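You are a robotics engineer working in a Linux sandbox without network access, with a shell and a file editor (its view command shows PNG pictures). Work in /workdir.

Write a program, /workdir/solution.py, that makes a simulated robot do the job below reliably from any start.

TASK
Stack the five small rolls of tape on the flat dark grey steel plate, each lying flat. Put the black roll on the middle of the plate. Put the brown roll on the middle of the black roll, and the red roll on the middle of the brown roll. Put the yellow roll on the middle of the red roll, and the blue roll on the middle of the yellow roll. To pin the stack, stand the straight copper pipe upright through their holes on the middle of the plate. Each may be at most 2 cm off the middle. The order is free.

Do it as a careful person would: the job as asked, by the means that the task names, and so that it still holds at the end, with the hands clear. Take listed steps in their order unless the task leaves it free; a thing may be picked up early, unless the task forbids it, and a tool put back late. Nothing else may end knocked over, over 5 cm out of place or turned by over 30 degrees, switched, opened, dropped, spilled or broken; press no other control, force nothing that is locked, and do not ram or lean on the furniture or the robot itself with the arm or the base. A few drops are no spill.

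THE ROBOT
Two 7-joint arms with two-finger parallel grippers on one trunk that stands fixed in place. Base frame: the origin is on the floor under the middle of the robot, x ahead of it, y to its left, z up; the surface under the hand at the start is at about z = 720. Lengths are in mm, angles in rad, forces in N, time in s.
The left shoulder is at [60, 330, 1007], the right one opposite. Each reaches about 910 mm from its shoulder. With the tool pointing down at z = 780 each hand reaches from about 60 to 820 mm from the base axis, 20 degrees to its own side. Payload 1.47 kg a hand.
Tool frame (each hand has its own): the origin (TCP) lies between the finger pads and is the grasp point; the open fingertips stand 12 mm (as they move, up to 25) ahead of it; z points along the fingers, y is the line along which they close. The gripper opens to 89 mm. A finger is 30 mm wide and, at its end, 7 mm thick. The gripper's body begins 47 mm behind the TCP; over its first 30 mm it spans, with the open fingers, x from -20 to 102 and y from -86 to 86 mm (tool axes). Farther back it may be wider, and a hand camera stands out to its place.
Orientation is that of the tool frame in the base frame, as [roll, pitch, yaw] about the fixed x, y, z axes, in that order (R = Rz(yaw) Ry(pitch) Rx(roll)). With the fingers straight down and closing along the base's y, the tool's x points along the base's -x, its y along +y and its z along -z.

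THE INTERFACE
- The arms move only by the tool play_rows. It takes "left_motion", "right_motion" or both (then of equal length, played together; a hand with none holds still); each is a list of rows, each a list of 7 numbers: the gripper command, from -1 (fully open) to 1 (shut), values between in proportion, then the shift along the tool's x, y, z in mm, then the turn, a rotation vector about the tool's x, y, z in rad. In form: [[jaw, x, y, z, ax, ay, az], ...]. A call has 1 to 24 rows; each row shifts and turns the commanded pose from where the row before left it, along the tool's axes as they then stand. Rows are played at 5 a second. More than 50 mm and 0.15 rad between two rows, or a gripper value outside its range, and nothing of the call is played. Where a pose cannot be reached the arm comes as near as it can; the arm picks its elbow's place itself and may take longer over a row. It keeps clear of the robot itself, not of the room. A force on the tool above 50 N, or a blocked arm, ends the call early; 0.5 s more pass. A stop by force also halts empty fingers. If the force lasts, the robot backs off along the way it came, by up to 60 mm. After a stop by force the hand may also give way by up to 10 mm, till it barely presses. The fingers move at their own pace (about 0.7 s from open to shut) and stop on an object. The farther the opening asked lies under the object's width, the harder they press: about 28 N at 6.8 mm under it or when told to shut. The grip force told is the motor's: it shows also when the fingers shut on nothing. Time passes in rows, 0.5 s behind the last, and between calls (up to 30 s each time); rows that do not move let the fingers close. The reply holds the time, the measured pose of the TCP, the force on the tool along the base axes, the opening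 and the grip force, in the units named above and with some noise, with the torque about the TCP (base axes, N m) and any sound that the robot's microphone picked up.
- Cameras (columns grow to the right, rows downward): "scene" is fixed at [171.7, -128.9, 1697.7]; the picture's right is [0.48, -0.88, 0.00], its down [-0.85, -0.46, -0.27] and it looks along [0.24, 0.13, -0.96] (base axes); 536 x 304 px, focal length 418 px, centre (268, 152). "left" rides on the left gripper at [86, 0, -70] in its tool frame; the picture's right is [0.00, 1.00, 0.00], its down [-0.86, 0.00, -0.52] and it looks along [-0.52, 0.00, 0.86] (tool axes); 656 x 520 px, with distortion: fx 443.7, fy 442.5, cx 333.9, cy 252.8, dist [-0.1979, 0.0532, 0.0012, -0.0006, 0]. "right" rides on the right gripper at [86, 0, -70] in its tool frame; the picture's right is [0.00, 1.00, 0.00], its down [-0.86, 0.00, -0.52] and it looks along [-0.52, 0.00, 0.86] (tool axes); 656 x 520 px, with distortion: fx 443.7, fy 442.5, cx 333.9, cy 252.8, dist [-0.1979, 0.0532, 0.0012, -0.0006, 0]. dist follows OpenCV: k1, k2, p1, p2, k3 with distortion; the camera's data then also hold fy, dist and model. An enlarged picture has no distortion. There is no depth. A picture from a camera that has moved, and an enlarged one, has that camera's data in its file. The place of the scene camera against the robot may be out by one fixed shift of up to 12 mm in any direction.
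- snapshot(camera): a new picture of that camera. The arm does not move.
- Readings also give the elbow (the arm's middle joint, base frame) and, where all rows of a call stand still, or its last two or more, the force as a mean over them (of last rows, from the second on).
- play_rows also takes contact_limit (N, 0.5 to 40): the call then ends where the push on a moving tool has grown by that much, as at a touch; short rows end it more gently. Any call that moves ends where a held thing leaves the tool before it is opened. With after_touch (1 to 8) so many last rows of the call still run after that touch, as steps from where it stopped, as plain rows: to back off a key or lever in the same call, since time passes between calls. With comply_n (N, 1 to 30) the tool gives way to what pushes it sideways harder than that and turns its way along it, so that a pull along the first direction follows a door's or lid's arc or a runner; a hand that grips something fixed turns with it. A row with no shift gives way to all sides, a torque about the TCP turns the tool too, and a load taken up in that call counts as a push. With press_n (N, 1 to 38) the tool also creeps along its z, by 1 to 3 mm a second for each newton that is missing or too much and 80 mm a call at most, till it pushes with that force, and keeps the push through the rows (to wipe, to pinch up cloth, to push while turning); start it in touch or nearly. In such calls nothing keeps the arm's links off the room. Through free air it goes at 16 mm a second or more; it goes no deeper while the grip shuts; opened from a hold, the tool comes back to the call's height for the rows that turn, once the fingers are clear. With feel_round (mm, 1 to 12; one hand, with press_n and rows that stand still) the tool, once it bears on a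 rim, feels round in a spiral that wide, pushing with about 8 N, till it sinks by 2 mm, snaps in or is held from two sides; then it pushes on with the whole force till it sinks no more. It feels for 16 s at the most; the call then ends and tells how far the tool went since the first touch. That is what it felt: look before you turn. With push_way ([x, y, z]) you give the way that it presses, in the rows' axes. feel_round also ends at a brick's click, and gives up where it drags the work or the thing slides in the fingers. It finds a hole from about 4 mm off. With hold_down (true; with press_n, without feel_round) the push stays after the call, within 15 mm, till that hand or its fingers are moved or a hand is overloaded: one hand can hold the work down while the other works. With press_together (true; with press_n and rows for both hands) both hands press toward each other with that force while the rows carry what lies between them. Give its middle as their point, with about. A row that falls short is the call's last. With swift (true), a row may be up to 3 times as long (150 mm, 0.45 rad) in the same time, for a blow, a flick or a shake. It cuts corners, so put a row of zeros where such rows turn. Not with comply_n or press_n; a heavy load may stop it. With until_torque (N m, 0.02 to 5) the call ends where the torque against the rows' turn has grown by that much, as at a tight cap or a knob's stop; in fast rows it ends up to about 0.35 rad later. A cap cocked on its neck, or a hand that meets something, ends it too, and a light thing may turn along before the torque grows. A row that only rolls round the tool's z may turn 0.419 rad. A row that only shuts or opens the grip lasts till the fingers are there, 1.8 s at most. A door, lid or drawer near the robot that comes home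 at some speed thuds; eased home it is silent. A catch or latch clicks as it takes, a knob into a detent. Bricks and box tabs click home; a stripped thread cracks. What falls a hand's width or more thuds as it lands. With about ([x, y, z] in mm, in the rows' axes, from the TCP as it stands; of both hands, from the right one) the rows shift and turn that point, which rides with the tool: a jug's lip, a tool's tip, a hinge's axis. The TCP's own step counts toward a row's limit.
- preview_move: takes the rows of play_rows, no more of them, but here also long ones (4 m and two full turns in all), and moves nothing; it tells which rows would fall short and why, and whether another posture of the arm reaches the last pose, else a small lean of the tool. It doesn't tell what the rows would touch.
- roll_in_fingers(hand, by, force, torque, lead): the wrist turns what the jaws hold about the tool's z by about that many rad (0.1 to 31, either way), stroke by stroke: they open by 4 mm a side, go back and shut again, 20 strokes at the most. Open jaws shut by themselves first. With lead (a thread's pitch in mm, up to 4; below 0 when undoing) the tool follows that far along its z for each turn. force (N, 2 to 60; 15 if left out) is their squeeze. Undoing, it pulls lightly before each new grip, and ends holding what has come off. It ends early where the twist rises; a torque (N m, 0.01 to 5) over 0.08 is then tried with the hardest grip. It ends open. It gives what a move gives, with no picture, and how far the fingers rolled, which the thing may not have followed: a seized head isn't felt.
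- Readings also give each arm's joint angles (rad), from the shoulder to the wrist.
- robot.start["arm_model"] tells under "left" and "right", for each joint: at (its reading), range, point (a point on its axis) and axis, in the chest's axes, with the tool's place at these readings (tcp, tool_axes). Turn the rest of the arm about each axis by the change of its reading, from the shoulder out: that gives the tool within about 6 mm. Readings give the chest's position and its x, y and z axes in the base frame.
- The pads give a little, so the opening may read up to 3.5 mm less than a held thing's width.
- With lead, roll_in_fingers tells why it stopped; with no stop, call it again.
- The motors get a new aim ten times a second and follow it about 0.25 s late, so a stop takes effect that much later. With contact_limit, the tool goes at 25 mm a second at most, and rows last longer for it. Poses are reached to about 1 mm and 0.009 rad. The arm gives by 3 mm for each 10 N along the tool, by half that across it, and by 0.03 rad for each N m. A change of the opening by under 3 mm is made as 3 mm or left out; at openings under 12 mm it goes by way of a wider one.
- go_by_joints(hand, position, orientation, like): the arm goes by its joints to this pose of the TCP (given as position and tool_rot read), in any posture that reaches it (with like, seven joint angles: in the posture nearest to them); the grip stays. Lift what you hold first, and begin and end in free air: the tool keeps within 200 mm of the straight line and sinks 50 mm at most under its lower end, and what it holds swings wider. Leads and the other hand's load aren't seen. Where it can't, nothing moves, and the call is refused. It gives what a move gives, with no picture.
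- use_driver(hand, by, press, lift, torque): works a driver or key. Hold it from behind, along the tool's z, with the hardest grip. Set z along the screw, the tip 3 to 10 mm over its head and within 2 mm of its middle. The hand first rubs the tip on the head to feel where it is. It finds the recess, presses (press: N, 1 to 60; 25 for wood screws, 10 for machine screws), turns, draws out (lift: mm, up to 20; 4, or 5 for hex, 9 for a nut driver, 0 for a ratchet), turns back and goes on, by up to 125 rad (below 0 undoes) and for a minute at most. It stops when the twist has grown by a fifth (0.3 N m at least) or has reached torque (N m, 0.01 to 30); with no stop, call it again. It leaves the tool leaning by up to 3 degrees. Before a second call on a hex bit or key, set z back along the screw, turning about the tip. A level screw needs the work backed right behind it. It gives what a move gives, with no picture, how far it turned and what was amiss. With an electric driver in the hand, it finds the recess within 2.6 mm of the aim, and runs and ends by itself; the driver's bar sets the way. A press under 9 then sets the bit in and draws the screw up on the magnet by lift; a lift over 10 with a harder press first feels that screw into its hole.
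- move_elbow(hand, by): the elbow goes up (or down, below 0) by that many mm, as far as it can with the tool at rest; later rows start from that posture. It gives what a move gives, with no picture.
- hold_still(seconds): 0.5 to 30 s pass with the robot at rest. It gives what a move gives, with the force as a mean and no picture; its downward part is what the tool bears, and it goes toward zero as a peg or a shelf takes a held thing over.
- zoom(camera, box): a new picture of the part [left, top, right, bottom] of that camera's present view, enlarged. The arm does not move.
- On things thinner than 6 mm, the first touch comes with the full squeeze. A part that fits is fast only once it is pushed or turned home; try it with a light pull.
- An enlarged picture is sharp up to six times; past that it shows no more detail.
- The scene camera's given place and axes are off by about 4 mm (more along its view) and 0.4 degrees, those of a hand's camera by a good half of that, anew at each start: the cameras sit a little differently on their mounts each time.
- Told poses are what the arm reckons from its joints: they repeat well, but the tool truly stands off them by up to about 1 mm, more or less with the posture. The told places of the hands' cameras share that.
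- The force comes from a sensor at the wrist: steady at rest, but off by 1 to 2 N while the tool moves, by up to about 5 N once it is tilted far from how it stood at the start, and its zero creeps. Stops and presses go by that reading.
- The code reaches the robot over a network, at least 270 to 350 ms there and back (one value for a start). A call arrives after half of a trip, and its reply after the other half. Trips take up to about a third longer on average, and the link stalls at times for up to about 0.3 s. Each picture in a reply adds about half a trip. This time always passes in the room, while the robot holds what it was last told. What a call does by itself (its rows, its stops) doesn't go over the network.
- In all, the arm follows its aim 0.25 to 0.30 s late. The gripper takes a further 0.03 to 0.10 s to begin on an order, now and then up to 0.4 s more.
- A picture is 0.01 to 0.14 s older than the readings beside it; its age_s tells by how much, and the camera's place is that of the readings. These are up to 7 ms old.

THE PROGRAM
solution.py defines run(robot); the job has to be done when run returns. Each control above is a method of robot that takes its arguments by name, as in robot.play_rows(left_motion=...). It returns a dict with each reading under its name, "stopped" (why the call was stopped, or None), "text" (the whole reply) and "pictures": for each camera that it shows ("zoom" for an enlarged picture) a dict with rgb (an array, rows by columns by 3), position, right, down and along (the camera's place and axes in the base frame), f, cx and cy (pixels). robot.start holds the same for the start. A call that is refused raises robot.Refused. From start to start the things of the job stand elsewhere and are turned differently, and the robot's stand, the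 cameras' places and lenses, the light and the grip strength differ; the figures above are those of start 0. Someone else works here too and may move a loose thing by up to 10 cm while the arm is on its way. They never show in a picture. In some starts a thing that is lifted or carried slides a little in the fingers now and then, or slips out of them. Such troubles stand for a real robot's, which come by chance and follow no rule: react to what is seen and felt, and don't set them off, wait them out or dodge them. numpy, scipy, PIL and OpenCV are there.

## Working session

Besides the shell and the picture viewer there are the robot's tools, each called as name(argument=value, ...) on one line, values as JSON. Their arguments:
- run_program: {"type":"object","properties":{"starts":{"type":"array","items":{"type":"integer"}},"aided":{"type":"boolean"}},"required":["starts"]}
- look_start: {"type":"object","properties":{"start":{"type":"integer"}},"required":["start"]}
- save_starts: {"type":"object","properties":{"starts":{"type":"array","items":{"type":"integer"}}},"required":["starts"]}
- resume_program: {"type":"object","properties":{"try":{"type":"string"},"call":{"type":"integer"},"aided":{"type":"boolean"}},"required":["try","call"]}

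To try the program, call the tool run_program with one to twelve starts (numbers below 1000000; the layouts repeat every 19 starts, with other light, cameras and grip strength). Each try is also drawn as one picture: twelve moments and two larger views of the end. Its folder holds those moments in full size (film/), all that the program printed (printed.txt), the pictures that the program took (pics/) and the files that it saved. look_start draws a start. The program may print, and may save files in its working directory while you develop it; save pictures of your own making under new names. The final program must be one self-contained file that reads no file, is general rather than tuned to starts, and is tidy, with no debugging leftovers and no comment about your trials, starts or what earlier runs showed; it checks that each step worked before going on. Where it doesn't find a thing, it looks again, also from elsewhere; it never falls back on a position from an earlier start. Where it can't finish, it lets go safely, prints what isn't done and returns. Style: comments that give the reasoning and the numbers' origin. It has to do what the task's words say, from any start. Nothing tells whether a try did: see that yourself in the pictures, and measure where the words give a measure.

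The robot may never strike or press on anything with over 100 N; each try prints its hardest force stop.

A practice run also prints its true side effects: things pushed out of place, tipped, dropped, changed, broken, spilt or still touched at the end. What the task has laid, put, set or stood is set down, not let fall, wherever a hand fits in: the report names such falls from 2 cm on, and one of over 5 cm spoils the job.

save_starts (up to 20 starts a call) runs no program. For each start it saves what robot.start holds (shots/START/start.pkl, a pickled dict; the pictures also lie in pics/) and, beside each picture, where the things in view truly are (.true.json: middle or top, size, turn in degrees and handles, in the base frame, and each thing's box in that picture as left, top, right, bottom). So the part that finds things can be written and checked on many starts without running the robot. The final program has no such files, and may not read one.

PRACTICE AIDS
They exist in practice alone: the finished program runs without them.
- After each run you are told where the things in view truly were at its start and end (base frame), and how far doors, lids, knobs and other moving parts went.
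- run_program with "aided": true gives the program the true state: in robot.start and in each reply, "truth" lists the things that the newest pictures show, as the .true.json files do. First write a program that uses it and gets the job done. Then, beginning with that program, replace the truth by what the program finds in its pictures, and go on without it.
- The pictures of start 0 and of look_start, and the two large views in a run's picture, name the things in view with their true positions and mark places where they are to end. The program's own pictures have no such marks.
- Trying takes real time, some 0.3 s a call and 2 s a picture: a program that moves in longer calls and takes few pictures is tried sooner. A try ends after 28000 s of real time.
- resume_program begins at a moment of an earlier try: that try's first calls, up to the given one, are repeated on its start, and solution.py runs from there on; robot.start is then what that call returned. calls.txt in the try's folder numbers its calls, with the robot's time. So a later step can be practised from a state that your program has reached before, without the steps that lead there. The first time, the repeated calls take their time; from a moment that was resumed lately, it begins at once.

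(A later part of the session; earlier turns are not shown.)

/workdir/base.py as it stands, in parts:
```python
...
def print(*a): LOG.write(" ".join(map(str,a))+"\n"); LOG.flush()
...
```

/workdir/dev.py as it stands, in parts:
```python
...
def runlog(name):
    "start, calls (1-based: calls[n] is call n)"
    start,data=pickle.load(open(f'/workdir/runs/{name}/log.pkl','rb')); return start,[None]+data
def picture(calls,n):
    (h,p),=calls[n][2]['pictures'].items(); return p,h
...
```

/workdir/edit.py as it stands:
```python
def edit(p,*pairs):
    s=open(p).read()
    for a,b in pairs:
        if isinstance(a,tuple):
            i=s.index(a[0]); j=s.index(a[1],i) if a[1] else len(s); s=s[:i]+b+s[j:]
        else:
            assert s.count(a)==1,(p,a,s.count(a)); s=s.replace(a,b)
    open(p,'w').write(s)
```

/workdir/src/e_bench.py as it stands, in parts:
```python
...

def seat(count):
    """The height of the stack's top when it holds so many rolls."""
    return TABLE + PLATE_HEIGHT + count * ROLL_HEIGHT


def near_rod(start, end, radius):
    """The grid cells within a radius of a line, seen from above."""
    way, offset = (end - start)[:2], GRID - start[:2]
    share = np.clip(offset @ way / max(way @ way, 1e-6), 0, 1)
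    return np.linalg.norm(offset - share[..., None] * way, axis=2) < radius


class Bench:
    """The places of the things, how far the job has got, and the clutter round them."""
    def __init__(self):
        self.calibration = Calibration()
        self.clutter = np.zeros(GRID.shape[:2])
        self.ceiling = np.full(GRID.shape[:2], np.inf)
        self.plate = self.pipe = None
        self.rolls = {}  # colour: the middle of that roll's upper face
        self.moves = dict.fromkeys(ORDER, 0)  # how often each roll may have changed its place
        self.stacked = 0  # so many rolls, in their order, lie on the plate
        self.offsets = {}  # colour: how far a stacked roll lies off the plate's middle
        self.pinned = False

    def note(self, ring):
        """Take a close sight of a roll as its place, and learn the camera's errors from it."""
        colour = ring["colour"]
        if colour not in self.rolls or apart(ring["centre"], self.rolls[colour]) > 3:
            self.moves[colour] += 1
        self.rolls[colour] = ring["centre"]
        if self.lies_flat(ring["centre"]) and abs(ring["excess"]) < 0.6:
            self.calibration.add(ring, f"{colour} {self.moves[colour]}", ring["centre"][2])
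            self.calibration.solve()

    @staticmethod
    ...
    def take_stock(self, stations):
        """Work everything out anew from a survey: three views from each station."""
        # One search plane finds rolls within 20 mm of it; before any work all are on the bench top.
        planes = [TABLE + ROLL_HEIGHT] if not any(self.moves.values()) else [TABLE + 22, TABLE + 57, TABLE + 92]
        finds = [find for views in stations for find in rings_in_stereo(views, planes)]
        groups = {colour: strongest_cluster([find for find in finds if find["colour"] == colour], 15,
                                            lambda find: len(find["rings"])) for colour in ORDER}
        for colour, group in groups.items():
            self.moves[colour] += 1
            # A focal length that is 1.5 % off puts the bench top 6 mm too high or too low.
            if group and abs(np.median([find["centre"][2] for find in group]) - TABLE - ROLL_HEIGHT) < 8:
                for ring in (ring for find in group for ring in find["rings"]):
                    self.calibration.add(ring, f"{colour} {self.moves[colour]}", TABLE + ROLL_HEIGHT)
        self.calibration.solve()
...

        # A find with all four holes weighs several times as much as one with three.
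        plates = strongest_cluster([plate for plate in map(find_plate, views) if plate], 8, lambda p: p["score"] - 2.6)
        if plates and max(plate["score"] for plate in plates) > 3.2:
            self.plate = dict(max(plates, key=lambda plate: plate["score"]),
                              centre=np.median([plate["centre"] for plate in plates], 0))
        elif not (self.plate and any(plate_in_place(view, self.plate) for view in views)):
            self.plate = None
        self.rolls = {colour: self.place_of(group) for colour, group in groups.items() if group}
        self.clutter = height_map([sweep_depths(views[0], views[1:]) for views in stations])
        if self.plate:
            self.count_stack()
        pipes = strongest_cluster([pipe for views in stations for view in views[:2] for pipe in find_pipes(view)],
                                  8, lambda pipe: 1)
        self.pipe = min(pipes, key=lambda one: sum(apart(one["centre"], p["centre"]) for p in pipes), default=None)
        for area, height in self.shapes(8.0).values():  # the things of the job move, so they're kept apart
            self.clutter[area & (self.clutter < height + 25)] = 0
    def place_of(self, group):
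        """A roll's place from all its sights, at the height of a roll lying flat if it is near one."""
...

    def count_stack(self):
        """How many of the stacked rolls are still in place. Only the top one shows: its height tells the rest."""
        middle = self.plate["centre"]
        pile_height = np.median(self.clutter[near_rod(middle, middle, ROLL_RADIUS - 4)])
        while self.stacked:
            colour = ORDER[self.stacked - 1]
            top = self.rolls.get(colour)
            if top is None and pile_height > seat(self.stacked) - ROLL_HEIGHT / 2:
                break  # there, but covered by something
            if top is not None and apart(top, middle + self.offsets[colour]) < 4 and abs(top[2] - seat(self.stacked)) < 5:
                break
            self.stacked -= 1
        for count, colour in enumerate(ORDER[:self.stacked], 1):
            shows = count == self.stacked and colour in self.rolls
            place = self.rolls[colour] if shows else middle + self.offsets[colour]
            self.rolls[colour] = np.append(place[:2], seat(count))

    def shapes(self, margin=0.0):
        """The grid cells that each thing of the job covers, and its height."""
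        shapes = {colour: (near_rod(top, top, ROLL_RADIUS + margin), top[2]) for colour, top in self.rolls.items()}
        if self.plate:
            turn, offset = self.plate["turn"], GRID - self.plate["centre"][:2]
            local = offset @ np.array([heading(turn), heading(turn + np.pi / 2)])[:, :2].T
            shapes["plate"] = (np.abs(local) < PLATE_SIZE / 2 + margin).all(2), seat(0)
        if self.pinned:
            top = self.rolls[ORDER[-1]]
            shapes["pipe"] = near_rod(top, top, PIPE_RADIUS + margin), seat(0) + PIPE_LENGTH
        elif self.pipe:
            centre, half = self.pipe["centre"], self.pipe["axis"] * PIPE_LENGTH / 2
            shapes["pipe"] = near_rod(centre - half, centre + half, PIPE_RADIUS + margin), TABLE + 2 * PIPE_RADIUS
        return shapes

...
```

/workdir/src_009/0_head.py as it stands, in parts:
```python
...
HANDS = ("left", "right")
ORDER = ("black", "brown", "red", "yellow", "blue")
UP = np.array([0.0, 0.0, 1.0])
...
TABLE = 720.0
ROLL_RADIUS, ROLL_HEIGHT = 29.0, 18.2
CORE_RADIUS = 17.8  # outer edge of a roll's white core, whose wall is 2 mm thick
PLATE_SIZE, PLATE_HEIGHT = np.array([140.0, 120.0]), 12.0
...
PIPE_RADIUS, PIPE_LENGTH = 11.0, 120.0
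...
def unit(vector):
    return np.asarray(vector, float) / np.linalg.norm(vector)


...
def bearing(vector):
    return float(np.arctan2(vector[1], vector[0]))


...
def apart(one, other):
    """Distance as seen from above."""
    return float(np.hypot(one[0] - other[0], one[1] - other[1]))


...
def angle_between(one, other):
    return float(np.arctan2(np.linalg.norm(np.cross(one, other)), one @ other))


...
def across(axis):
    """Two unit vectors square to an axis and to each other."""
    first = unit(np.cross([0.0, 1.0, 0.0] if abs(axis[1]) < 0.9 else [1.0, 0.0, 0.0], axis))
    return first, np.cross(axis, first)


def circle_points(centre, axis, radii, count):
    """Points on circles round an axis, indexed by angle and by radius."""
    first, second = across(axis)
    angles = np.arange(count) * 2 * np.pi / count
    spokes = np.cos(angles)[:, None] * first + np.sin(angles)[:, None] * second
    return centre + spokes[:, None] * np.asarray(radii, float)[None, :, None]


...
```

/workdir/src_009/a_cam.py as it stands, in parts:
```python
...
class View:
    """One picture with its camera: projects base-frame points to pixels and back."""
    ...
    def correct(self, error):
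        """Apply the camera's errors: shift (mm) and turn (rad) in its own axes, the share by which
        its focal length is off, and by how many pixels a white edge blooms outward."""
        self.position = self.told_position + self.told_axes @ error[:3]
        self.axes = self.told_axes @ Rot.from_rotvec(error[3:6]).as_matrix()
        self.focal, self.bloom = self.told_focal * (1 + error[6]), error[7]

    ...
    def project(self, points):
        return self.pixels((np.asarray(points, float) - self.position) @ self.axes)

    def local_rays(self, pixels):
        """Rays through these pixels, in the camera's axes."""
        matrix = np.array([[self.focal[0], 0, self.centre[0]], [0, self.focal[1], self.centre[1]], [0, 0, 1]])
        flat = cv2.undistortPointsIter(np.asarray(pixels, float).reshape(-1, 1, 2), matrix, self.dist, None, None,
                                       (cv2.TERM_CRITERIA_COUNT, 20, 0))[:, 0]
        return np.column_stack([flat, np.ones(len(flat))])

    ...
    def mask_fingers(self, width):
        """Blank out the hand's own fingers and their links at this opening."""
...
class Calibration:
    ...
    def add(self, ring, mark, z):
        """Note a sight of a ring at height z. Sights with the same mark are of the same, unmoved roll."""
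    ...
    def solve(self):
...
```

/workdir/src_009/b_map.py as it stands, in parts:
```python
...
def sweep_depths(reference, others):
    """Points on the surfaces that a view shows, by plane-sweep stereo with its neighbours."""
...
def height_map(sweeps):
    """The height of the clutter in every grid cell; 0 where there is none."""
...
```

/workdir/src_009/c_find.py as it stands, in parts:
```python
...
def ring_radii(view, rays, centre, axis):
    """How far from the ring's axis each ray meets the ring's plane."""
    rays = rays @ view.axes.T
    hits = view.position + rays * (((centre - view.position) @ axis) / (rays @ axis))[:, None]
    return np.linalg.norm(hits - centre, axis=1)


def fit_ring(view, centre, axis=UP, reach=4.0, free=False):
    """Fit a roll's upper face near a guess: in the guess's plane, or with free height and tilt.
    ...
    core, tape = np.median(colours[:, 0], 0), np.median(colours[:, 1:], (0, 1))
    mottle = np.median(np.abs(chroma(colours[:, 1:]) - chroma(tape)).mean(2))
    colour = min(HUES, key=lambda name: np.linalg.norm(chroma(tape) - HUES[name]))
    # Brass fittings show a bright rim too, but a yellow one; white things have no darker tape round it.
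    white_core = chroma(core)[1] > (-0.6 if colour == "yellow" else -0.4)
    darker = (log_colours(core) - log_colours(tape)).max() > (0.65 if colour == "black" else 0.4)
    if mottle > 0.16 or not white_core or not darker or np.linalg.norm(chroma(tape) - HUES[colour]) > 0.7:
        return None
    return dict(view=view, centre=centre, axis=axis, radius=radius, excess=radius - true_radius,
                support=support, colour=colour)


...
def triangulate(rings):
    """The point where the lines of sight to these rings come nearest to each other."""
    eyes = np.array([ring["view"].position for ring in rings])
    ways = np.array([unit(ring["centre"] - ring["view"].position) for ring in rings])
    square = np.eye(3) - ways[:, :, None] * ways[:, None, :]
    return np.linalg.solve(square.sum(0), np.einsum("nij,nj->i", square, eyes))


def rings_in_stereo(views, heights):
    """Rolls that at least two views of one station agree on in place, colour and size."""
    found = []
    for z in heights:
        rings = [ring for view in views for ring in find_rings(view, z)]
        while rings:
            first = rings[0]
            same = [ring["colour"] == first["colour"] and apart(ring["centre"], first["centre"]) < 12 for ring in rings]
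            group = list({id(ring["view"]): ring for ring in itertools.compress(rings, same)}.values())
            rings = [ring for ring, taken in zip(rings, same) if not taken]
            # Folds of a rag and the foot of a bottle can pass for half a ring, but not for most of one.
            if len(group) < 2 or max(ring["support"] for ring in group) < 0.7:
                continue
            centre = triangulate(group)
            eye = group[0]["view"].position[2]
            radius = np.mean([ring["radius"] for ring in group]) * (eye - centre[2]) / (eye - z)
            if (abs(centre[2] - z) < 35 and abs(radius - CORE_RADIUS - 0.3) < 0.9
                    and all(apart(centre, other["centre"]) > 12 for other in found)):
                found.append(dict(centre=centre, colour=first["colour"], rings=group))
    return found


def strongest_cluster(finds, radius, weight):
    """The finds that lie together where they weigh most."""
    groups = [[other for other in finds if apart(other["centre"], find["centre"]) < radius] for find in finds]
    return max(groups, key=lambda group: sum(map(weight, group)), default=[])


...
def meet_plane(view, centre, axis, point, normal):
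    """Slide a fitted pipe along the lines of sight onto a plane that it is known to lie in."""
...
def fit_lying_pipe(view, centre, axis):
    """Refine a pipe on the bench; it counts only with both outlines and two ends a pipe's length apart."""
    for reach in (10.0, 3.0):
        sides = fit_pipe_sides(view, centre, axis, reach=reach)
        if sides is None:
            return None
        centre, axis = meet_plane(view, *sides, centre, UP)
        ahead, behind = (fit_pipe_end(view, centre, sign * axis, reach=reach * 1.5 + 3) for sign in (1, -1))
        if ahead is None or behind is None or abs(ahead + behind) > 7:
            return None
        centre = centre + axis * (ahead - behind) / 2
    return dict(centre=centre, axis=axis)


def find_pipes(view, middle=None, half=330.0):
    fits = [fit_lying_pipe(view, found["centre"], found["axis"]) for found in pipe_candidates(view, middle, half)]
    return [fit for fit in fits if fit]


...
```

View /workdir/pics/g.png

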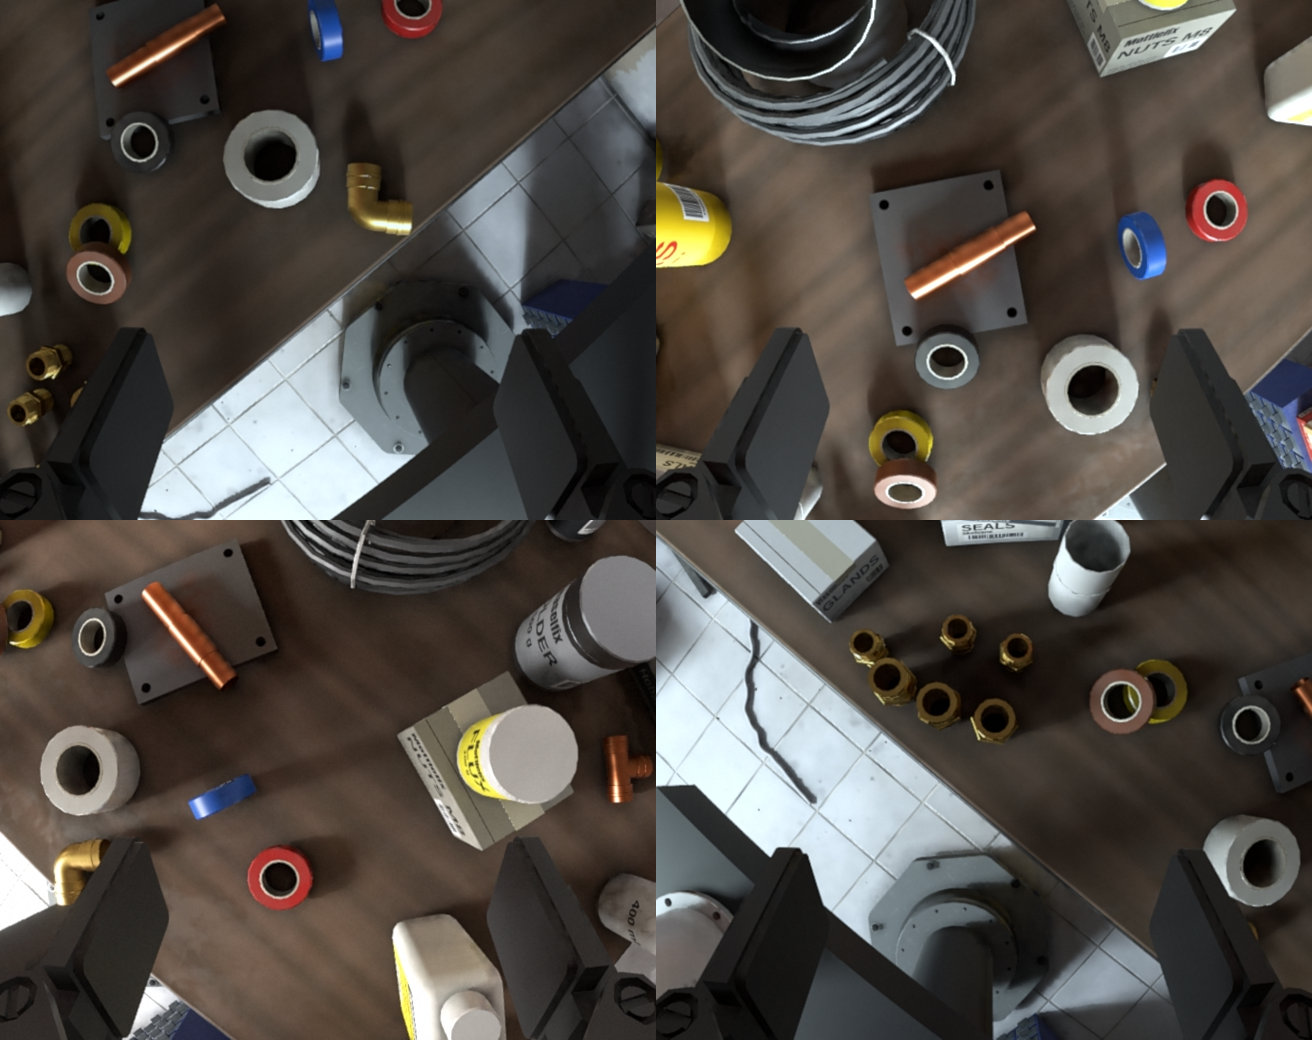

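```bash
cd /workdir && python3 - <<'EOF'
from edit import edit
edit('src/c_find.py',
('''    return dict(view=view, centre=centre, axis=axis, radius=radius, excess=radius - true_radius,
                support=support, colour=colour)
''','''    return dict(view=view, rays=rays, centre=centre, axis=axis, radius=radius, excess=radius - true_radius,
                support=support, colour=colour)
'''),
('''def rings_in_stereo(views, heights):''','''def common_axis(rings, axis):
    """The axis, near a guess, round which the edges seen in all these views make the truest circles."""
    first, second = across(axis)

    def misfit(x):
        normal = unit(axis + x[0] * first + x[1] * second)
        radii = [ring_radii(ring["view"], ring["rays"], ring["centre"], normal) for ring in rings]
        return np.append(np.concatenate([radius - np.median(radius) for radius in radii]), x)

    x = least_squares(misfit, np.zeros(2), loss="cauchy", f_scale=0.3).x
    return unit(axis + x[0] * first + x[1] * second)


def oval_rings(view):
    """Rolls at any slant: white ovals of about a core's length, each tried as both circles that it may be."""
    white = cv2.GaussianBlur(view.image, (0, 0), 0.6).min(2) * view.free
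    rings = []
    for threshold in np.geomspace(25, 200, 12):
        for outline in cv2.findContours(np.uint8(white > threshold), cv2.RETR_LIST, cv2.CHAIN_APPROX_NONE)[0]:
            if not 60 < len(outline) < 400:
                continue
            rays = view.local_rays(cv2.convexHull(outline)[:, 0]) @ view.axes.T
            sight = unit(rays.max(0) + rays.min(0))
            plane = np.array(across(sight))
            shape = cv2.moments(np.float32(1000 * rays @ plane.T / (rays @ sight)[:, None]))
            if shape["m00"] < 100:
                continue
            spread, ways = np.linalg.eigh([[shape["mu20"], shape["mu11"]], [shape["mu11"], shape["mu02"]]])
            short, long = 2 * np.sqrt(spread / shape["m00"])
            middle = sight + np.array([shape["m10"], shape["m01"]]) / shape["m00"] / 1000 @ plane
            centre = view.position + middle * CORE_RADIUS * 1000 / long
            # An oval fills pi times its two half axes; a cornered shape of the same spread fills less.
            if (shape["m00"] > 0.99 * np.pi * short * long and short > 0.3 * long and -30 < centre[2] - TABLE < 130
                    and all(np.linalg.norm(view.project(centre) - view.project(ring["centre"])) > 5 for ring in rings)):
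                for sign in (1, -1):
                    axis = sign * np.sqrt(1 - (short / long) ** 2) * ways[:, 0] @ plane - short / long * sight
                    rings += filter(None, [fit_ring(view, centre, axis, 3.0, free=True)])
    return rings


def find_leaning(views, colours):
    """For those of these colours that show: the middle of a face of that roll, and the face's normal."""
    guesses, found = [ring for view in views for ring in oval_rings(view)], {}
    for colour in colours:
        best = 1.5  # the support of two good views at least
        sights = [ring for ring in guesses if ring["colour"] == colour]
        for guess in sorted(sights, key=lambda ring: -ring["support"])[:8]:
            # One view tells the distance only roughly, so the others are matched to its line of sight.
            line = unit(guess["centre"] - guess["view"].position)
            rings = [ring for ring in sights if angle_between(ring["axis"], guess["axis"]) < 0.4
                     and np.linalg.norm(ring["centre"] - guess["centre"]) < 25]
            if len({id(ring["view"]) for ring in rings}) < 2:
                continue
            centre, axis = triangulate(rings), common_axis(rings, guess["axis"])
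            facing = [view for view in views if unit(view.position - centre) @ axis > 0.3]
            rings = [ring for ring in (fit_ring(view, centre, axis, 3.0) for view in facing)
                     if ring and ring["colour"] == colour and abs(ring["excess"]) < 1.0]
            support = sum(ring["support"] for ring in rings)
            if support > best:
                best, found[colour] = support, (triangulate(rings), common_axis(rings, axis))
    return found


def rings_in_stereo(views, heights):'''))
EOF
cat > t_lean.py <<'EOF'
exec(open('dev.py').read())
def stations(run,k):
    st,C=runlog(run); snaps=[n for n in range(1,len(C)) if C[n][0]=='snapshot']
    ns={0:snaps[12:36],1:snaps[-48:-24],2:snaps[-24:]}[k]; V={h:[] for h in HANDS}; T={}
    for n in ns:
        p,h=picture(C,n); v=View(p,h); v.mask_fingers(89); V[h].append(v)
        for t in C[n][2].get('truth',[]):
            if 'insul' in t['name'] or 'joint' in t['name']: T[tuple(t['centre'])]=t
    return [V[h][i:i+3] for i in (0,3,6,9) for h in HANDS],list(T.values())
def near(T,p):
    t=min(T,key=lambda t:np.linalg.norm(t['centre']-p)); return 'err',np.round(p-t['centre'],1).tolist(),'true tilt',t['tilt']
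if __name__=='__main__':
  for s in sys.argv[1:]:
    for k in (1,2):
        S,T=stations(f'010_start{s}',k); views=[v for x in S for v in x]; t0=time.time()
        G=[r for v in views for r in oval_rings(v)]; print(s,k,{c:sum(r['colour']==c for r in G) for c in ORDER},round(time.time()-t0,1))
        for c,(f,n) in find_leaning(views,ORDER).items(): print('   ',c,np.round(f,1),'tilt %.0f az %.0f'%(np.degrees(angle_between(n,UP)),np.degrees(bearing(n))),*near(T,f-9.1*n))
EOF
(python3 t_lean.py 1 2 5 > /tmp/e1.txt 2>&1 & python3 t_lean.py 6 7 11 > /tmp/e2.txt 2>&1; wait); cat /tmp/e1.txt /tmp/e2.txt
```

```text
1 1 {'black': 34, 'brown': 28, 'red': 30, 'yellow': 2, 'blue': 7} 6.4
    black [584.4 -36.3 748.6] tilt 19 az -173 err [-2.7, 0.0, 1.9] true tilt 19
    brown [546.3 130.7 747.9] tilt 27 az 67 err [-1.3, -0.1, -1.2] true tilt 27
    red [ 585.6 -194.1  742.2] tilt 0 az 77 err [-2.4, -0.2, 4.1] true tilt 0
1 2 {'black': 27, 'brown': 28, 'red': 28, 'yellow': 6, 'blue': 4} 7.9
    black [584.8 -36.8 745. ] tilt 19 az -173 err [-2.3, -0.4, -1.7] true tilt 19
    brown [546.5 129.6 744.4] tilt 26 az 67 err [-1.1, -1.1, -4.7] true tilt 27
    red [ 585.3 -194.2  741. ] tilt 0 az 100 err [-2.7, -0.2, 2.9] true tilt 0
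    yellow [528.4  91.1 737.1] tilt 2 az 59 err [-1.7, -1.1, -1.0] true tilt 0
    blue [ 656.1 -145.7  751.2] tilt 89 az 159 err [-1.4, -2.0, 3.1] true tilt 90
2 1 {'black': 29, 'brown': 22, 'red': 32, 'yellow': 8, 'blue': 30} 7.4
    black [571.9 -48.2 746.5] tilt 15 az 175 err [2.3, -0.4, 1.7] true tilt 15
    brown [481.  158.7 750.6] tilt 26 az -2 err [2.0, 0.9, 2.5] true tilt 27
    red [ 597.1 -174.6  738.9] tilt 0 az 165 err [1.2, -0.6, 0.8] true tilt 0
    yellow [436.4 160.4 740.2] tilt 2 az -116 err [1.5, 0.7, 2.1] true tilt 0
    blue [ 508.6 -143.   740. ] tilt 0 az 129 err [1.7, -0.1, 1.9] true tilt 0
2 2 {'black': 22, 'brown': 16, 'red': 22, 'yellow': 6, 'blue': 26} 7.7
    black [572.5 -47.5 747. ] tilt 15 az 175 err [2.8, 0.3, 2.2] true tilt 15
    brown [481.6 159.9 750.8] tilt 25 az -1 err [2.7, 1.9, 2.6] true tilt 27
    red [ 597.8 -174.   740. ] tilt 0 az 144 err [1.8, -0.1, 1.9] true tilt 0
    yellow [436.4 161.3 737.7] tilt 7 az 26 err [0.5, 0.8, -0.3] true tilt 0
    blue [ 508.7 -142.5  740.2] tilt 0 az -138 err [1.8, 0.5, 2.1] true tilt 0
5 1 {'black': 31, 'brown': 8, 'red': 24, 'yellow': 2, 'blue': 18} 6.7
    black [574.9  64.1 750.6] tilt 17 az 150 err [0.1, 1.8, 5.9] true tilt 16
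    brown [505.5 174.7 755.2] tilt 28 az 150 err [0.2, 2.6, 6.1] true tilt 28
    red [ 519.3 -216.9  739.6] tilt 1 az 61 err [1.2, 1.0, 1.5] true tilt 0
    blue [ 549.5 -122.6  754.4] tilt 84 az 64 err [0.6, 2.2, 5.4] true tilt 95
5 2 {'black': 30, 'brown': 7, 'red': 28, 'yellow': 6, 'blue': 10} 5.8
    black [575.5  63.3 749.5] tilt 16 az 151 err [0.7, 1.0, 4.8] true tilt 16
    brown [506.6 172.6 751.1] tilt 28 az 150 err [1.2, 0.5, 2.0] true tilt 28
    red [ 519.1 -216.3  741.1] tilt 0 az 98 err [1.1, 1.6, 3.0] true tilt 0
    yellow [542.2 151.  742.1] tilt 2 az -124 err [1.4, 0.3, 4.0] true tilt 0
    blue [ 548.6 -125.4  749.9] tilt 84 az 64 err [-0.4, -0.5, 0.9] true tilt 95
6 1 {'black': 35, 'brown': 32, 'red': 26, 'yellow': 10, 'blue': 20} 5.9
    black [551.8  -8.1 748.3] tilt 16 az -180 err [0.4, 0.9, 2.5] true tilt 17
    brown [584.  144.4 752.1] tilt 27 az 60 err [-0.0, 0.8, 3.0] true tilt 28
    red [ 592.5 -248.7  741.7] tilt 1 az 78 err [0.4, 0.2, 3.6] true tilt 0
    yellow [563.3 107.4 741. ] tilt 2 az 38 err [-0.0, 0.2, 2.9] true tilt 0
    blue [ 533.4 -150.6  750.8] tilt 93 az 67 err [0.9, 0.0, 3.2] true tilt 86
6 2 {'black': 34, 'brown': 30, 'red': 27, 'yellow': 12, 'blue': 10} 5.8
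    black [551.8  -8.2 748. ] tilt 16 az 178 err [0.4, 0.7, 2.2] true tilt 17
    brown [583.8 144.1 751.6] tilt 26 az 60 err [-0.2, 0.6, 2.4] true tilt 28
    red [ 592.4 -248.4  741.6] tilt 0 az 118 err [0.5, 0.5, 3.5] true tilt 0
    yellow [563.1 107.1 740.6] tilt 1 az 17 err [-0.1, 0.1, 2.5] true tilt 0
    blue [ 525.8 -168.   753.1] tilt 85 az -113 err [0.3, -0.6, 4.4] true tilt 86
7 1 {'black': 31, 'brown': 29, 'red': 24, 'yellow': 32, 'blue': 6} 8.3
    black [540.7  -1.6 746.4] tilt 19 az 161 err [0.4, 0.5, 0.8] true tilt 19
    brown [511.1 135.8 747. ] tilt 21 az -65 err [0.7, -0.3, -0.5] true tilt 23
    red [ 551.1 -245.8  739. ] tilt 1 az 81 err [0.1, 0.1, 0.9] true tilt 0
    yellow [486.  180.3 737.9] tilt 1 az 97 err [0.0, 0.2, -0.2] true tilt 0
    blue [ 518.1 -162.8  747.7] tilt 89 az -15 err [-0.7, 1.5, -1.5] true tilt 90
7 2 {'black': 34, 'brown': 26, 'red': 30, 'yellow': 14, 'blue': 7} 10.7
    black [541.1  -1.4 745.3] tilt 18 az 161 err [0.8, 0.7, -0.4] true tilt 19
    brown [511.1 136.1 746.4] tilt 22 az -65 err [0.7, 0.2, -1.0] true tilt 23
    red [ 551.  -245.8  738.5] tilt 0 az 81 err [0.0, 0.1, 0.4] true tilt 0
    yellow [486.2 180.8 736.8] tilt 1 az -61 err [0.1, 0.8, -1.3] true tilt 0
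    blue [ 501.2 -158.8  749.7] tilt 88 az 165 err [0.0, 0.8, 0.5] true tilt 90
11 1 {'black': 26, 'brown': 26, 'red': 18, 'yellow': 24, 'blue': 28} 5.8
    black [590.6  -4.7 745. ] tilt 17 az 169 err [0.2, -2.2, -0.7] true tilt 18
    brown [509.5 177.6 751.1] tilt 23 az 56 err [0.5, -2.3, 2.8] true tilt 24
    red [ 509.3 -237.5  735.6] tilt 0 az 59 err [-0.8, -4.6, -2.5] true tilt 0
    yellow [485.2 136.3 739.3] tilt 1 az -48 err [0.1, -1.6, 1.2] true tilt 0
    blue [ 694.5 -174.   737.1] tilt 1 az 130 err [1.5, -4.1, -1.0] true tilt 0
11 2 {'black': 18, 'brown': 19, 'red': 27, 'yellow': 18, 'blue': 17} 6.4
    black [589.5  -4.2 750.9] tilt 17 az 167 err [-0.8, -1.8, 5.2] true tilt 18
    brown [508.  178.1 752.4] tilt 24 az 58 err [-1.0, -2.0, 4.1] true tilt 24
    red [ 509.9 -236.4  737. ] tilt 0 az 132 err [-0.1, -3.4, -1.1] true tilt 0
    yellow [484.7 135.5 742.2] tilt 0 az -153 err [-0.2, -2.5, 4.1] true tilt 0
    blue [ 693.4 -171.9  743.2] tilt 0 az 126 err [0.4, -2.0, 5.1] true tilt 0
```

```bash
cd /workdir && python3 - <<'EOF'
from edit import edit
edit('src/0_head.py',
('''def circle_points(''','''def upper_side(way):
    """The unit vector square to a sloping line that points most nearly up."""
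    return unit(UP - way[2] * way)


def circle_points('''))
edit('src/c_find.py',
('''            # One view tells the distance only roughly, so the others are matched to its line of sight.
            line = unit(guess["centre"] - guess["view"].position)
''','''            # Of the two circles that an oval may be, only the true one is the same from everywhere.
'''),
('''    guesses, found = [ring for view in views for ring in oval_rings(view)], {}
''','''    guesses, found = [ring for view in views if colours for ring in oval_rings(view)], {}
'''),
('meet_plane(view, *sides, centre, UP)','meet_plane(view, *sides, centre, upper_side(axis))'),
('''    return dict(centre=centre, axis=axis)
''','''    return dict(view=view, centre=centre, axis=axis)


def pipe_ends(pipe):
    return [pipe["centre"] + sign * pipe["axis"] * PIPE_LENGTH / 2 for sign in (-1, 1)]


def pipe_in_space(fits):
    """The pipe from its fits in several views, each made as if it lay on the bench top."""
    pipe = min(fits, key=lambda one: sum(apart(one["centre"], fit["centre"]) for fit in fits))
    fits = [dict(fit, axis=fit["axis"] * np.sign(fit["axis"] @ pipe["axis"])) for fit in fits
            if abs(fit["axis"] @ pipe["axis"]) > 0.95]
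    if len(fits) < 3:  # these may all come from one station, which tells the height too poorly
        return pipe
    ends = [triangulate([dict(fit, centre=pipe_ends(fit)[k]) for fit in fits]) for k in (0, 1)]
    print('   ENDS',len(fits),np.round([ends[0][2],ends[1][2]],1))
    if max(ends[0][2], ends[1][2]) < TABLE + PIPE_RADIUS + PLATE_HEIGHT / 2:
        return pipe
    return dict(centre=(ends[0] + ends[1]) / 2, axis=unit(ends[1] - ends[0]))
'''))
edit('src/e_bench.py',
('''        self.moves = dict''','''        self.leaning = {}  # colour: that face's normal, for the rolls that don't lie flat
        self.front = np.inf  # the bench top is known to be there from this x on
        self.moves = dict'''),
(('''        groups = {colour: strongest_cluster''','''        self.calibration.solve()
        views ='''),'''        sights = {}
        for colour in ORDER:
            self.moves[colour] += 1
            group = strongest_cluster([find for find in finds if find["colour"] == colour], 15,
                                      lambda find: len(find["rings"]))
            rings = [ring for find in group for ring in find["rings"]]
            if not rings or angle_between(common_axis(rings, UP), UP) > FLAT:
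                continue
            guess = np.median([find["centre"] for find in group], 0)
            sights[colour] = guess, [ring["view"] for ring in rings]
            # A focal length that is 1.5 % off puts the bench top 6 mm too high or too low.
            for ring in rings if abs(guess[2] - TABLE - ROLL_HEIGHT) < 8 else ():
                self.calibration.add(ring, f"{colour} {self.moves[colour]}", TABLE + ROLL_HEIGHT)
'''),
(('''        self.rolls = {colour: self.place_of(group)''','''    def count_stack'''),'''        self.rolls, self.leaning = {}, {}
        for colour, (guess, seen_in) in sights.items():
            rings = [ring for ring in (fit_ring(view, guess, reach=7.0) for view in seen_in) if ring]
            self.rolls[colour] = self.settled(triangulate(rings)) if len(rings) > 1 else guess
        for colour, (face, normal) in find_leaning(views, [colour for colour in ORDER if colour not in sights]).items():
            if angle_between(normal, UP) > FLAT:
                self.rolls[colour], self.leaning[colour] = face, normal
            else:
                self.rolls[colour] = self.settled(face)
        self.front = min([self.front] + [top[0] for top in self.rolls.values()])
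        self.clutter = height_map([sweep_depths(views[0], views[1:]) for views in stations])
        if self.plate:
            self.count_stack()
        # A pipe up on the plate seems to shift by 7 mm either way from station to station.
        pipes = strongest_cluster([pipe for views in stations for view in views[:2] for pipe in find_pipes(view)],
                                  16, lambda pipe: 1)
        self.pipe = pipe_in_space(pipes) if pipes else None
        for area, height in self.shapes(8.0).values():  # the things of the job move, so they're kept apart
            self.clutter[area & (self.clutter < height + 25)] = 0

    def settled(self, top):
        """A roll's measured place, put at the height of a roll lying flat if it is near one."""
        heights = [TABLE + ROLL_HEIGHT]
        if self.plate and apart(top, self.plate["centre"]) < 90:
            heights += [seat(count) for count in range(1, 6)]
        nearest = min(heights, key=lambda z: abs(z - top[2]))
        return np.append(top[:2], nearest if abs(nearest - top[2]) < 4 else top[2])

'''),
('''            self.rolls[colour] = np.append(place[:2], seat(count))
''','''            self.rolls[colour] = np.append(place[:2], seat(count))
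            self.leaning.pop(colour, None)
'''),
('''        shapes = {colour: (near_rod(top, top, ROLL_RADIUS + margin), top[2]) for colour, top in self.rolls.items()}
''','''        shapes = {}
        for colour, top in self.rolls.items():
            normal = self.leaning.get(colour, UP)
            shapes[colour] = (near_rod(top, top - ROLL_HEIGHT * normal, ROLL_RADIUS + margin),
                              top[2] + ROLL_RADIUS * np.hypot(*normal[:2]))
'''),
('''            centre, half = self.pipe["centre"], self.pipe["axis"] * PIPE_LENGTH / 2
            shapes["pipe"] = near_rod(centre - half, centre + half, PIPE_RADIUS + margin), TABLE + 2 * PIPE_RADIUS
''','''            ends = pipe_ends(self.pipe)
            shapes["pipe"] = near_rod(*ends, PIPE_RADIUS + margin), max(ends[0][2], ends[1][2]) + PIPE_RADIUS
'''),
('''def seat(count):''','''FLAT = 0.12  # a roll's tilt is seen to 0.04 rad; leaning on the plate's edge it is 0.2 or more


def seat(count):'''))
EOF
cat > t_stock.py <<'EOF'
exec(open('t_lean.py').read().split("if __name__")[0])
for s in sys.argv[1:]:
    b=Bench()
    for k in (0,1,2):
        S,T=stations(f'010_start{s}',k); t0=time.time()
        for x in S:
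            for v in x: v.correct(b.calibration.error[v.hand])
        b.take_stock(S); print(s,k,round(time.time()-t0),'plate',b.plate and b.plate['centre'].round(1),'pipe',b.pipe and (b.pipe['axis'].round(2).tolist(),near(T,b.pipe['centre'])))
        if k:
          for c,f in b.rolls.items():
            n=b.leaning.get(c,UP); print('      ',c,'tilt %.0f'%np.degrees(angle_between(n,UP)),*near(T,f-9.1*n))
        st=runlog(f'010_start{s}')[0]; b.pipe and b.pipe.pop('view',0)
        ceil=pickle.load(open('bench_008_start%d.pkl'%(14 if s=='7' else 3),'rb'))[1]
        pickle.dump((dict(vars(b),calibration=b.calibration.error,ceiling=ceil),[],st),open(f'/tmp/bench_010_{s}_{k}.pkl','wb'))
EOF
(python3 t_stock.py 1 2 5 > /tmp/e1.txt 2>&1 & python3 t_stock.py 6 7 11 > /tmp/e2.txt 2>&1; wait); cat /tmp/e1.txt /tmp/e2.txt
```

```text
   ENDS 4 [732.3 731.3]
1 0 36 plate [656.9  -5.7 732. ] pipe ([1.0, 0.0, 0.0], ('err', [1.0, -0.4, 0.0], 'true tilt', 90))
   ENDS 5 [743.  742.6]
1 1 62 plate [656.9  -5.7 732. ] pipe ([-0.82, 0.57, -0.0], ('err', [-0.0, 0.4, -0.2], 'true tilt', 90))
       red tilt 0 err [-1.0, 0.1, 0.1] true tilt 0
       yellow tilt 0 err [-1.1, 0.3, 0.1] true tilt 0
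       black tilt 19 err [-1.0, 0.4, -0.7] true tilt 19
       brown tilt 27 err [-0.7, 0.9, -0.3] true tilt 27
   ENDS 3 [743.2 742.6]
1 2 63 plate [656.9  -5.7 732. ] pipe ([-0.82, 0.57, -0.01], ('err', [0.3, 0.2, -0.1], 'true tilt', 90))
       red tilt 0 err [-1.1, 0.2, 0.1] true tilt 0
       yellow tilt 0 err [-1.0, 0.6, 0.1] true tilt 0
       black tilt 19 err [-1.1, 0.7, -0.2] true tilt 19
       brown tilt 26 err [-0.6, 1.3, -0.3] true tilt 27
       blue tilt 89 err [-1.1, 0.1, -0.9] true tilt 90
   ENDS 4 [730.3 731.2]
2 0 35 plate [664.3 -39.6 732. ] pipe ([1.0, -0.0, 0.0], ('err', [2.2, 0.2, 0.0], 'true tilt', 90))
   ENDS 5 [742.4 742.5]
2 1 60 plate [664.3 -39.6 732. ] pipe ([-0.35, 0.94, 0.0], ('err', [0.4, -0.4, -0.5], 'true tilt', 90))
       red tilt 0 err [-0.1, 0.1, 0.1] true tilt 0
       yellow tilt 0 err [0.4, 0.4, 0.1] true tilt 0
       blue tilt 0 err [-0.1, 0.8, 0.1] true tilt 0
       black tilt 15 err [0.8, 0.1, -0.1] true tilt 15
       brown tilt 26 err [0.9, 1.1, 0.4] true tilt 27
   ENDS 3 [742.6 742.2]
2 2 60 plate [664.3 -39.6 732. ] pipe ([-0.35, 0.94, -0.0], ('err', [0.7, -0.1, -0.6], 'true tilt', 90))
       brown tilt 0 err [8.0, 2.0, 5.3] true tilt 27
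       red tilt 0 err [0.2, 0.3, 0.1] true tilt 0
       yellow tilt 0 err [1.2, 0.5, 0.1] true tilt 0
       blue tilt 0 err [0.2, 0.9, 0.1] true tilt 0
       black tilt 15 err [1.1, 0.1, 0.1] true tilt 15
   ENDS 4 [730.5 730.5]
5 0 34 plate [644.6   5.2 732. ] pipe ([1.0, -0.0, 0.0], ('err', [1.3, 0.0, 0.0], 'true tilt', 90))
   ENDS 4 [743.  730.9]
5 1 60 plate [644.2   5.3 732. ] pipe ([0.22, 0.97, -0.1], ('err', [2.9, -0.1, -6.1], 'true tilt', 90))
       red tilt 0 err [-0.6, 0.7, 0.1] true tilt 0
       yellow tilt 0 err [0.0, 0.5, 0.1] true tilt 0
       black tilt 17 err [-0.0, 0.6, 0.1] true tilt 16
       brown tilt 28 err [-0.3, 0.6, -0.1] true tilt 28
       blue tilt 84 err [-0.5, 0.5, -0.4] true tilt 95
   ENDS 6 [743.1 739.4]
5 2 59 plate [644.6   5.3 732. ] pipe ([0.2, 0.98, -0.03], ('err', [1.3, -0.3, -1.7], 'true tilt', 90))
       red tilt 0 err [-0.4, 0.6, 0.1] true tilt 0
       yellow tilt 0 err [0.3, -0.2, 0.1] true tilt 0
       black tilt 16 err [0.0, 0.5, 0.5] true tilt 16
       brown tilt 28 err [-0.2, 0.3, 0.4] true tilt 28
       blue tilt 84 err [-1.0, 0.0, -2.4] true tilt 95
   ENDS 4 [731.2 731.1]
6 0 35 plate [630.2 -44.9 732. ] pipe ([1.0, -0.0, 0.0], ('err', [2.1, -1.2, 0.0], 'true tilt', 90))
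   ENDS 5 [740.9 743.2]
6 1 63 plate [630.  -45.6 732. ] pipe ([0.02, 1.0, 0.02], ('err', [0.3, -0.5, -0.9], 'true tilt', 90))
       red tilt 0 err [-0.3, -0.0, 0.1] true tilt 0
       yellow tilt 0 err [0.0, -0.6, 0.1] true tilt 0
       black tilt 16 err [-0.1, 0.0, -1.0] true tilt 17
       brown tilt 27 err [-0.2, -0.3, 0.1] true tilt 28
       blue tilt 92 err [-0.3, -0.8, -0.4] true tilt 86
6 2 61 plate [629.7 -45.6 732. ] pipe ([-0.03, 1.0, 0.0], ('err', [3.4, 0.5, -12.0], 'true tilt', 90))
       brown tilt 0 err [1.9, 2.8, -0.5] true tilt 28
       red tilt 0 err [-0.2, -0.1, 0.1] true tilt 0
       yellow tilt 0 err [0.1, -0.8, 0.1] true tilt 0
       black tilt 16 err [-0.0, -0.4, -0.4] true tilt 17
       blue tilt 85 err [-0.2, -0.9, 0.3] true tilt 86
   ENDS 4 [730.2 731.3]
7 0 36 plate [610.5 -29.5 732. ] pipe ([1.0, -0.01, 0.0], ('err', [1.8, 0.2, 0.0], 'true tilt', 90))
   ENDS 6 [743.5 743.1]
7 1 62 plate [610.6 -29.8 732. ] pipe ([0.36, 0.93, -0.0], ('err', [-0.0, 0.3, 0.3], 'true tilt', 90))
       red tilt 0 err [0.4, -0.1, 0.1] true tilt 0
       yellow tilt 0 err [0.2, 0.9, 0.1] true tilt 0
       black tilt 19 err [0.6, 0.7, 0.7] true tilt 19
       brown tilt 21 err [1.0, 0.4, -0.0] true tilt 23
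       blue tilt 89 err [-0.2, 0.9, -1.7] true tilt 90
   ENDS 5 [738.1 743.8]
7 2 64 plate [610.4 -29.7 732. ] pipe ([0.34, 0.94, 0.05], ('err', [0.9, -0.3, -2.0], 'true tilt', 90))
       red tilt 0 err [0.4, 0.1, 0.1] true tilt 0
       yellow tilt 0 err [0.2, 1.2, 0.1] true tilt 0
       black tilt 18 err [0.6, 0.9, 0.4] true tilt 19
       brown tilt 22 err [1.0, 0.7, 0.0] true tilt 23
       blue tilt 89 err [-0.3, 0.8, 2.5] true tilt 90
   ENDS 4 [731.8 732.8]
11 0 34 plate [668.   -9.6 732. ] pipe ([1.0, 0.0, 0.0], ('err', [1.7, -0.3, 0.0], 'true tilt', 90))
   ENDS 5 [744.2 742.9]
11 1 60 plate [668.2 -10.2 732. ] pipe ([-0.55, 0.83, -0.01], ('err', [0.5, -0.9, 0.6], 'true tilt', 90))
       red tilt 0 err [-0.1, -1.3, 0.1] true tilt 0
       yellow tilt 0 err [-0.3, -0.8, 0.1] true tilt 0
       blue tilt 0 err [0.6, -1.4, 0.1] true tilt 0
       black tilt 17 err [0.4, -0.2, 0.2] true tilt 18
       brown tilt 23 err [-0.2, -0.1, -1.0] true tilt 24
   ENDS 3 [743.7 744.4]
11 2 59 plate [668.2 -10.2 732. ] pipe ([-0.56, 0.83, 0.01], ('err', [0.2, -0.7, 1.0], 'true tilt', 90))
       red tilt 0 err [-0.2, -0.9, 0.1] true tilt 0
       yellow tilt 0 err [-0.1, 0.1, 0.1] true tilt 0
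       blue tilt 0 err [0.4, -1.1, 0.1] true tilt 0
       black tilt 17 err [0.6, 0.2, -0.4] true tilt 18
       brown tilt 24 err [-0.0, 0.2, -0.6] true tilt 24
```

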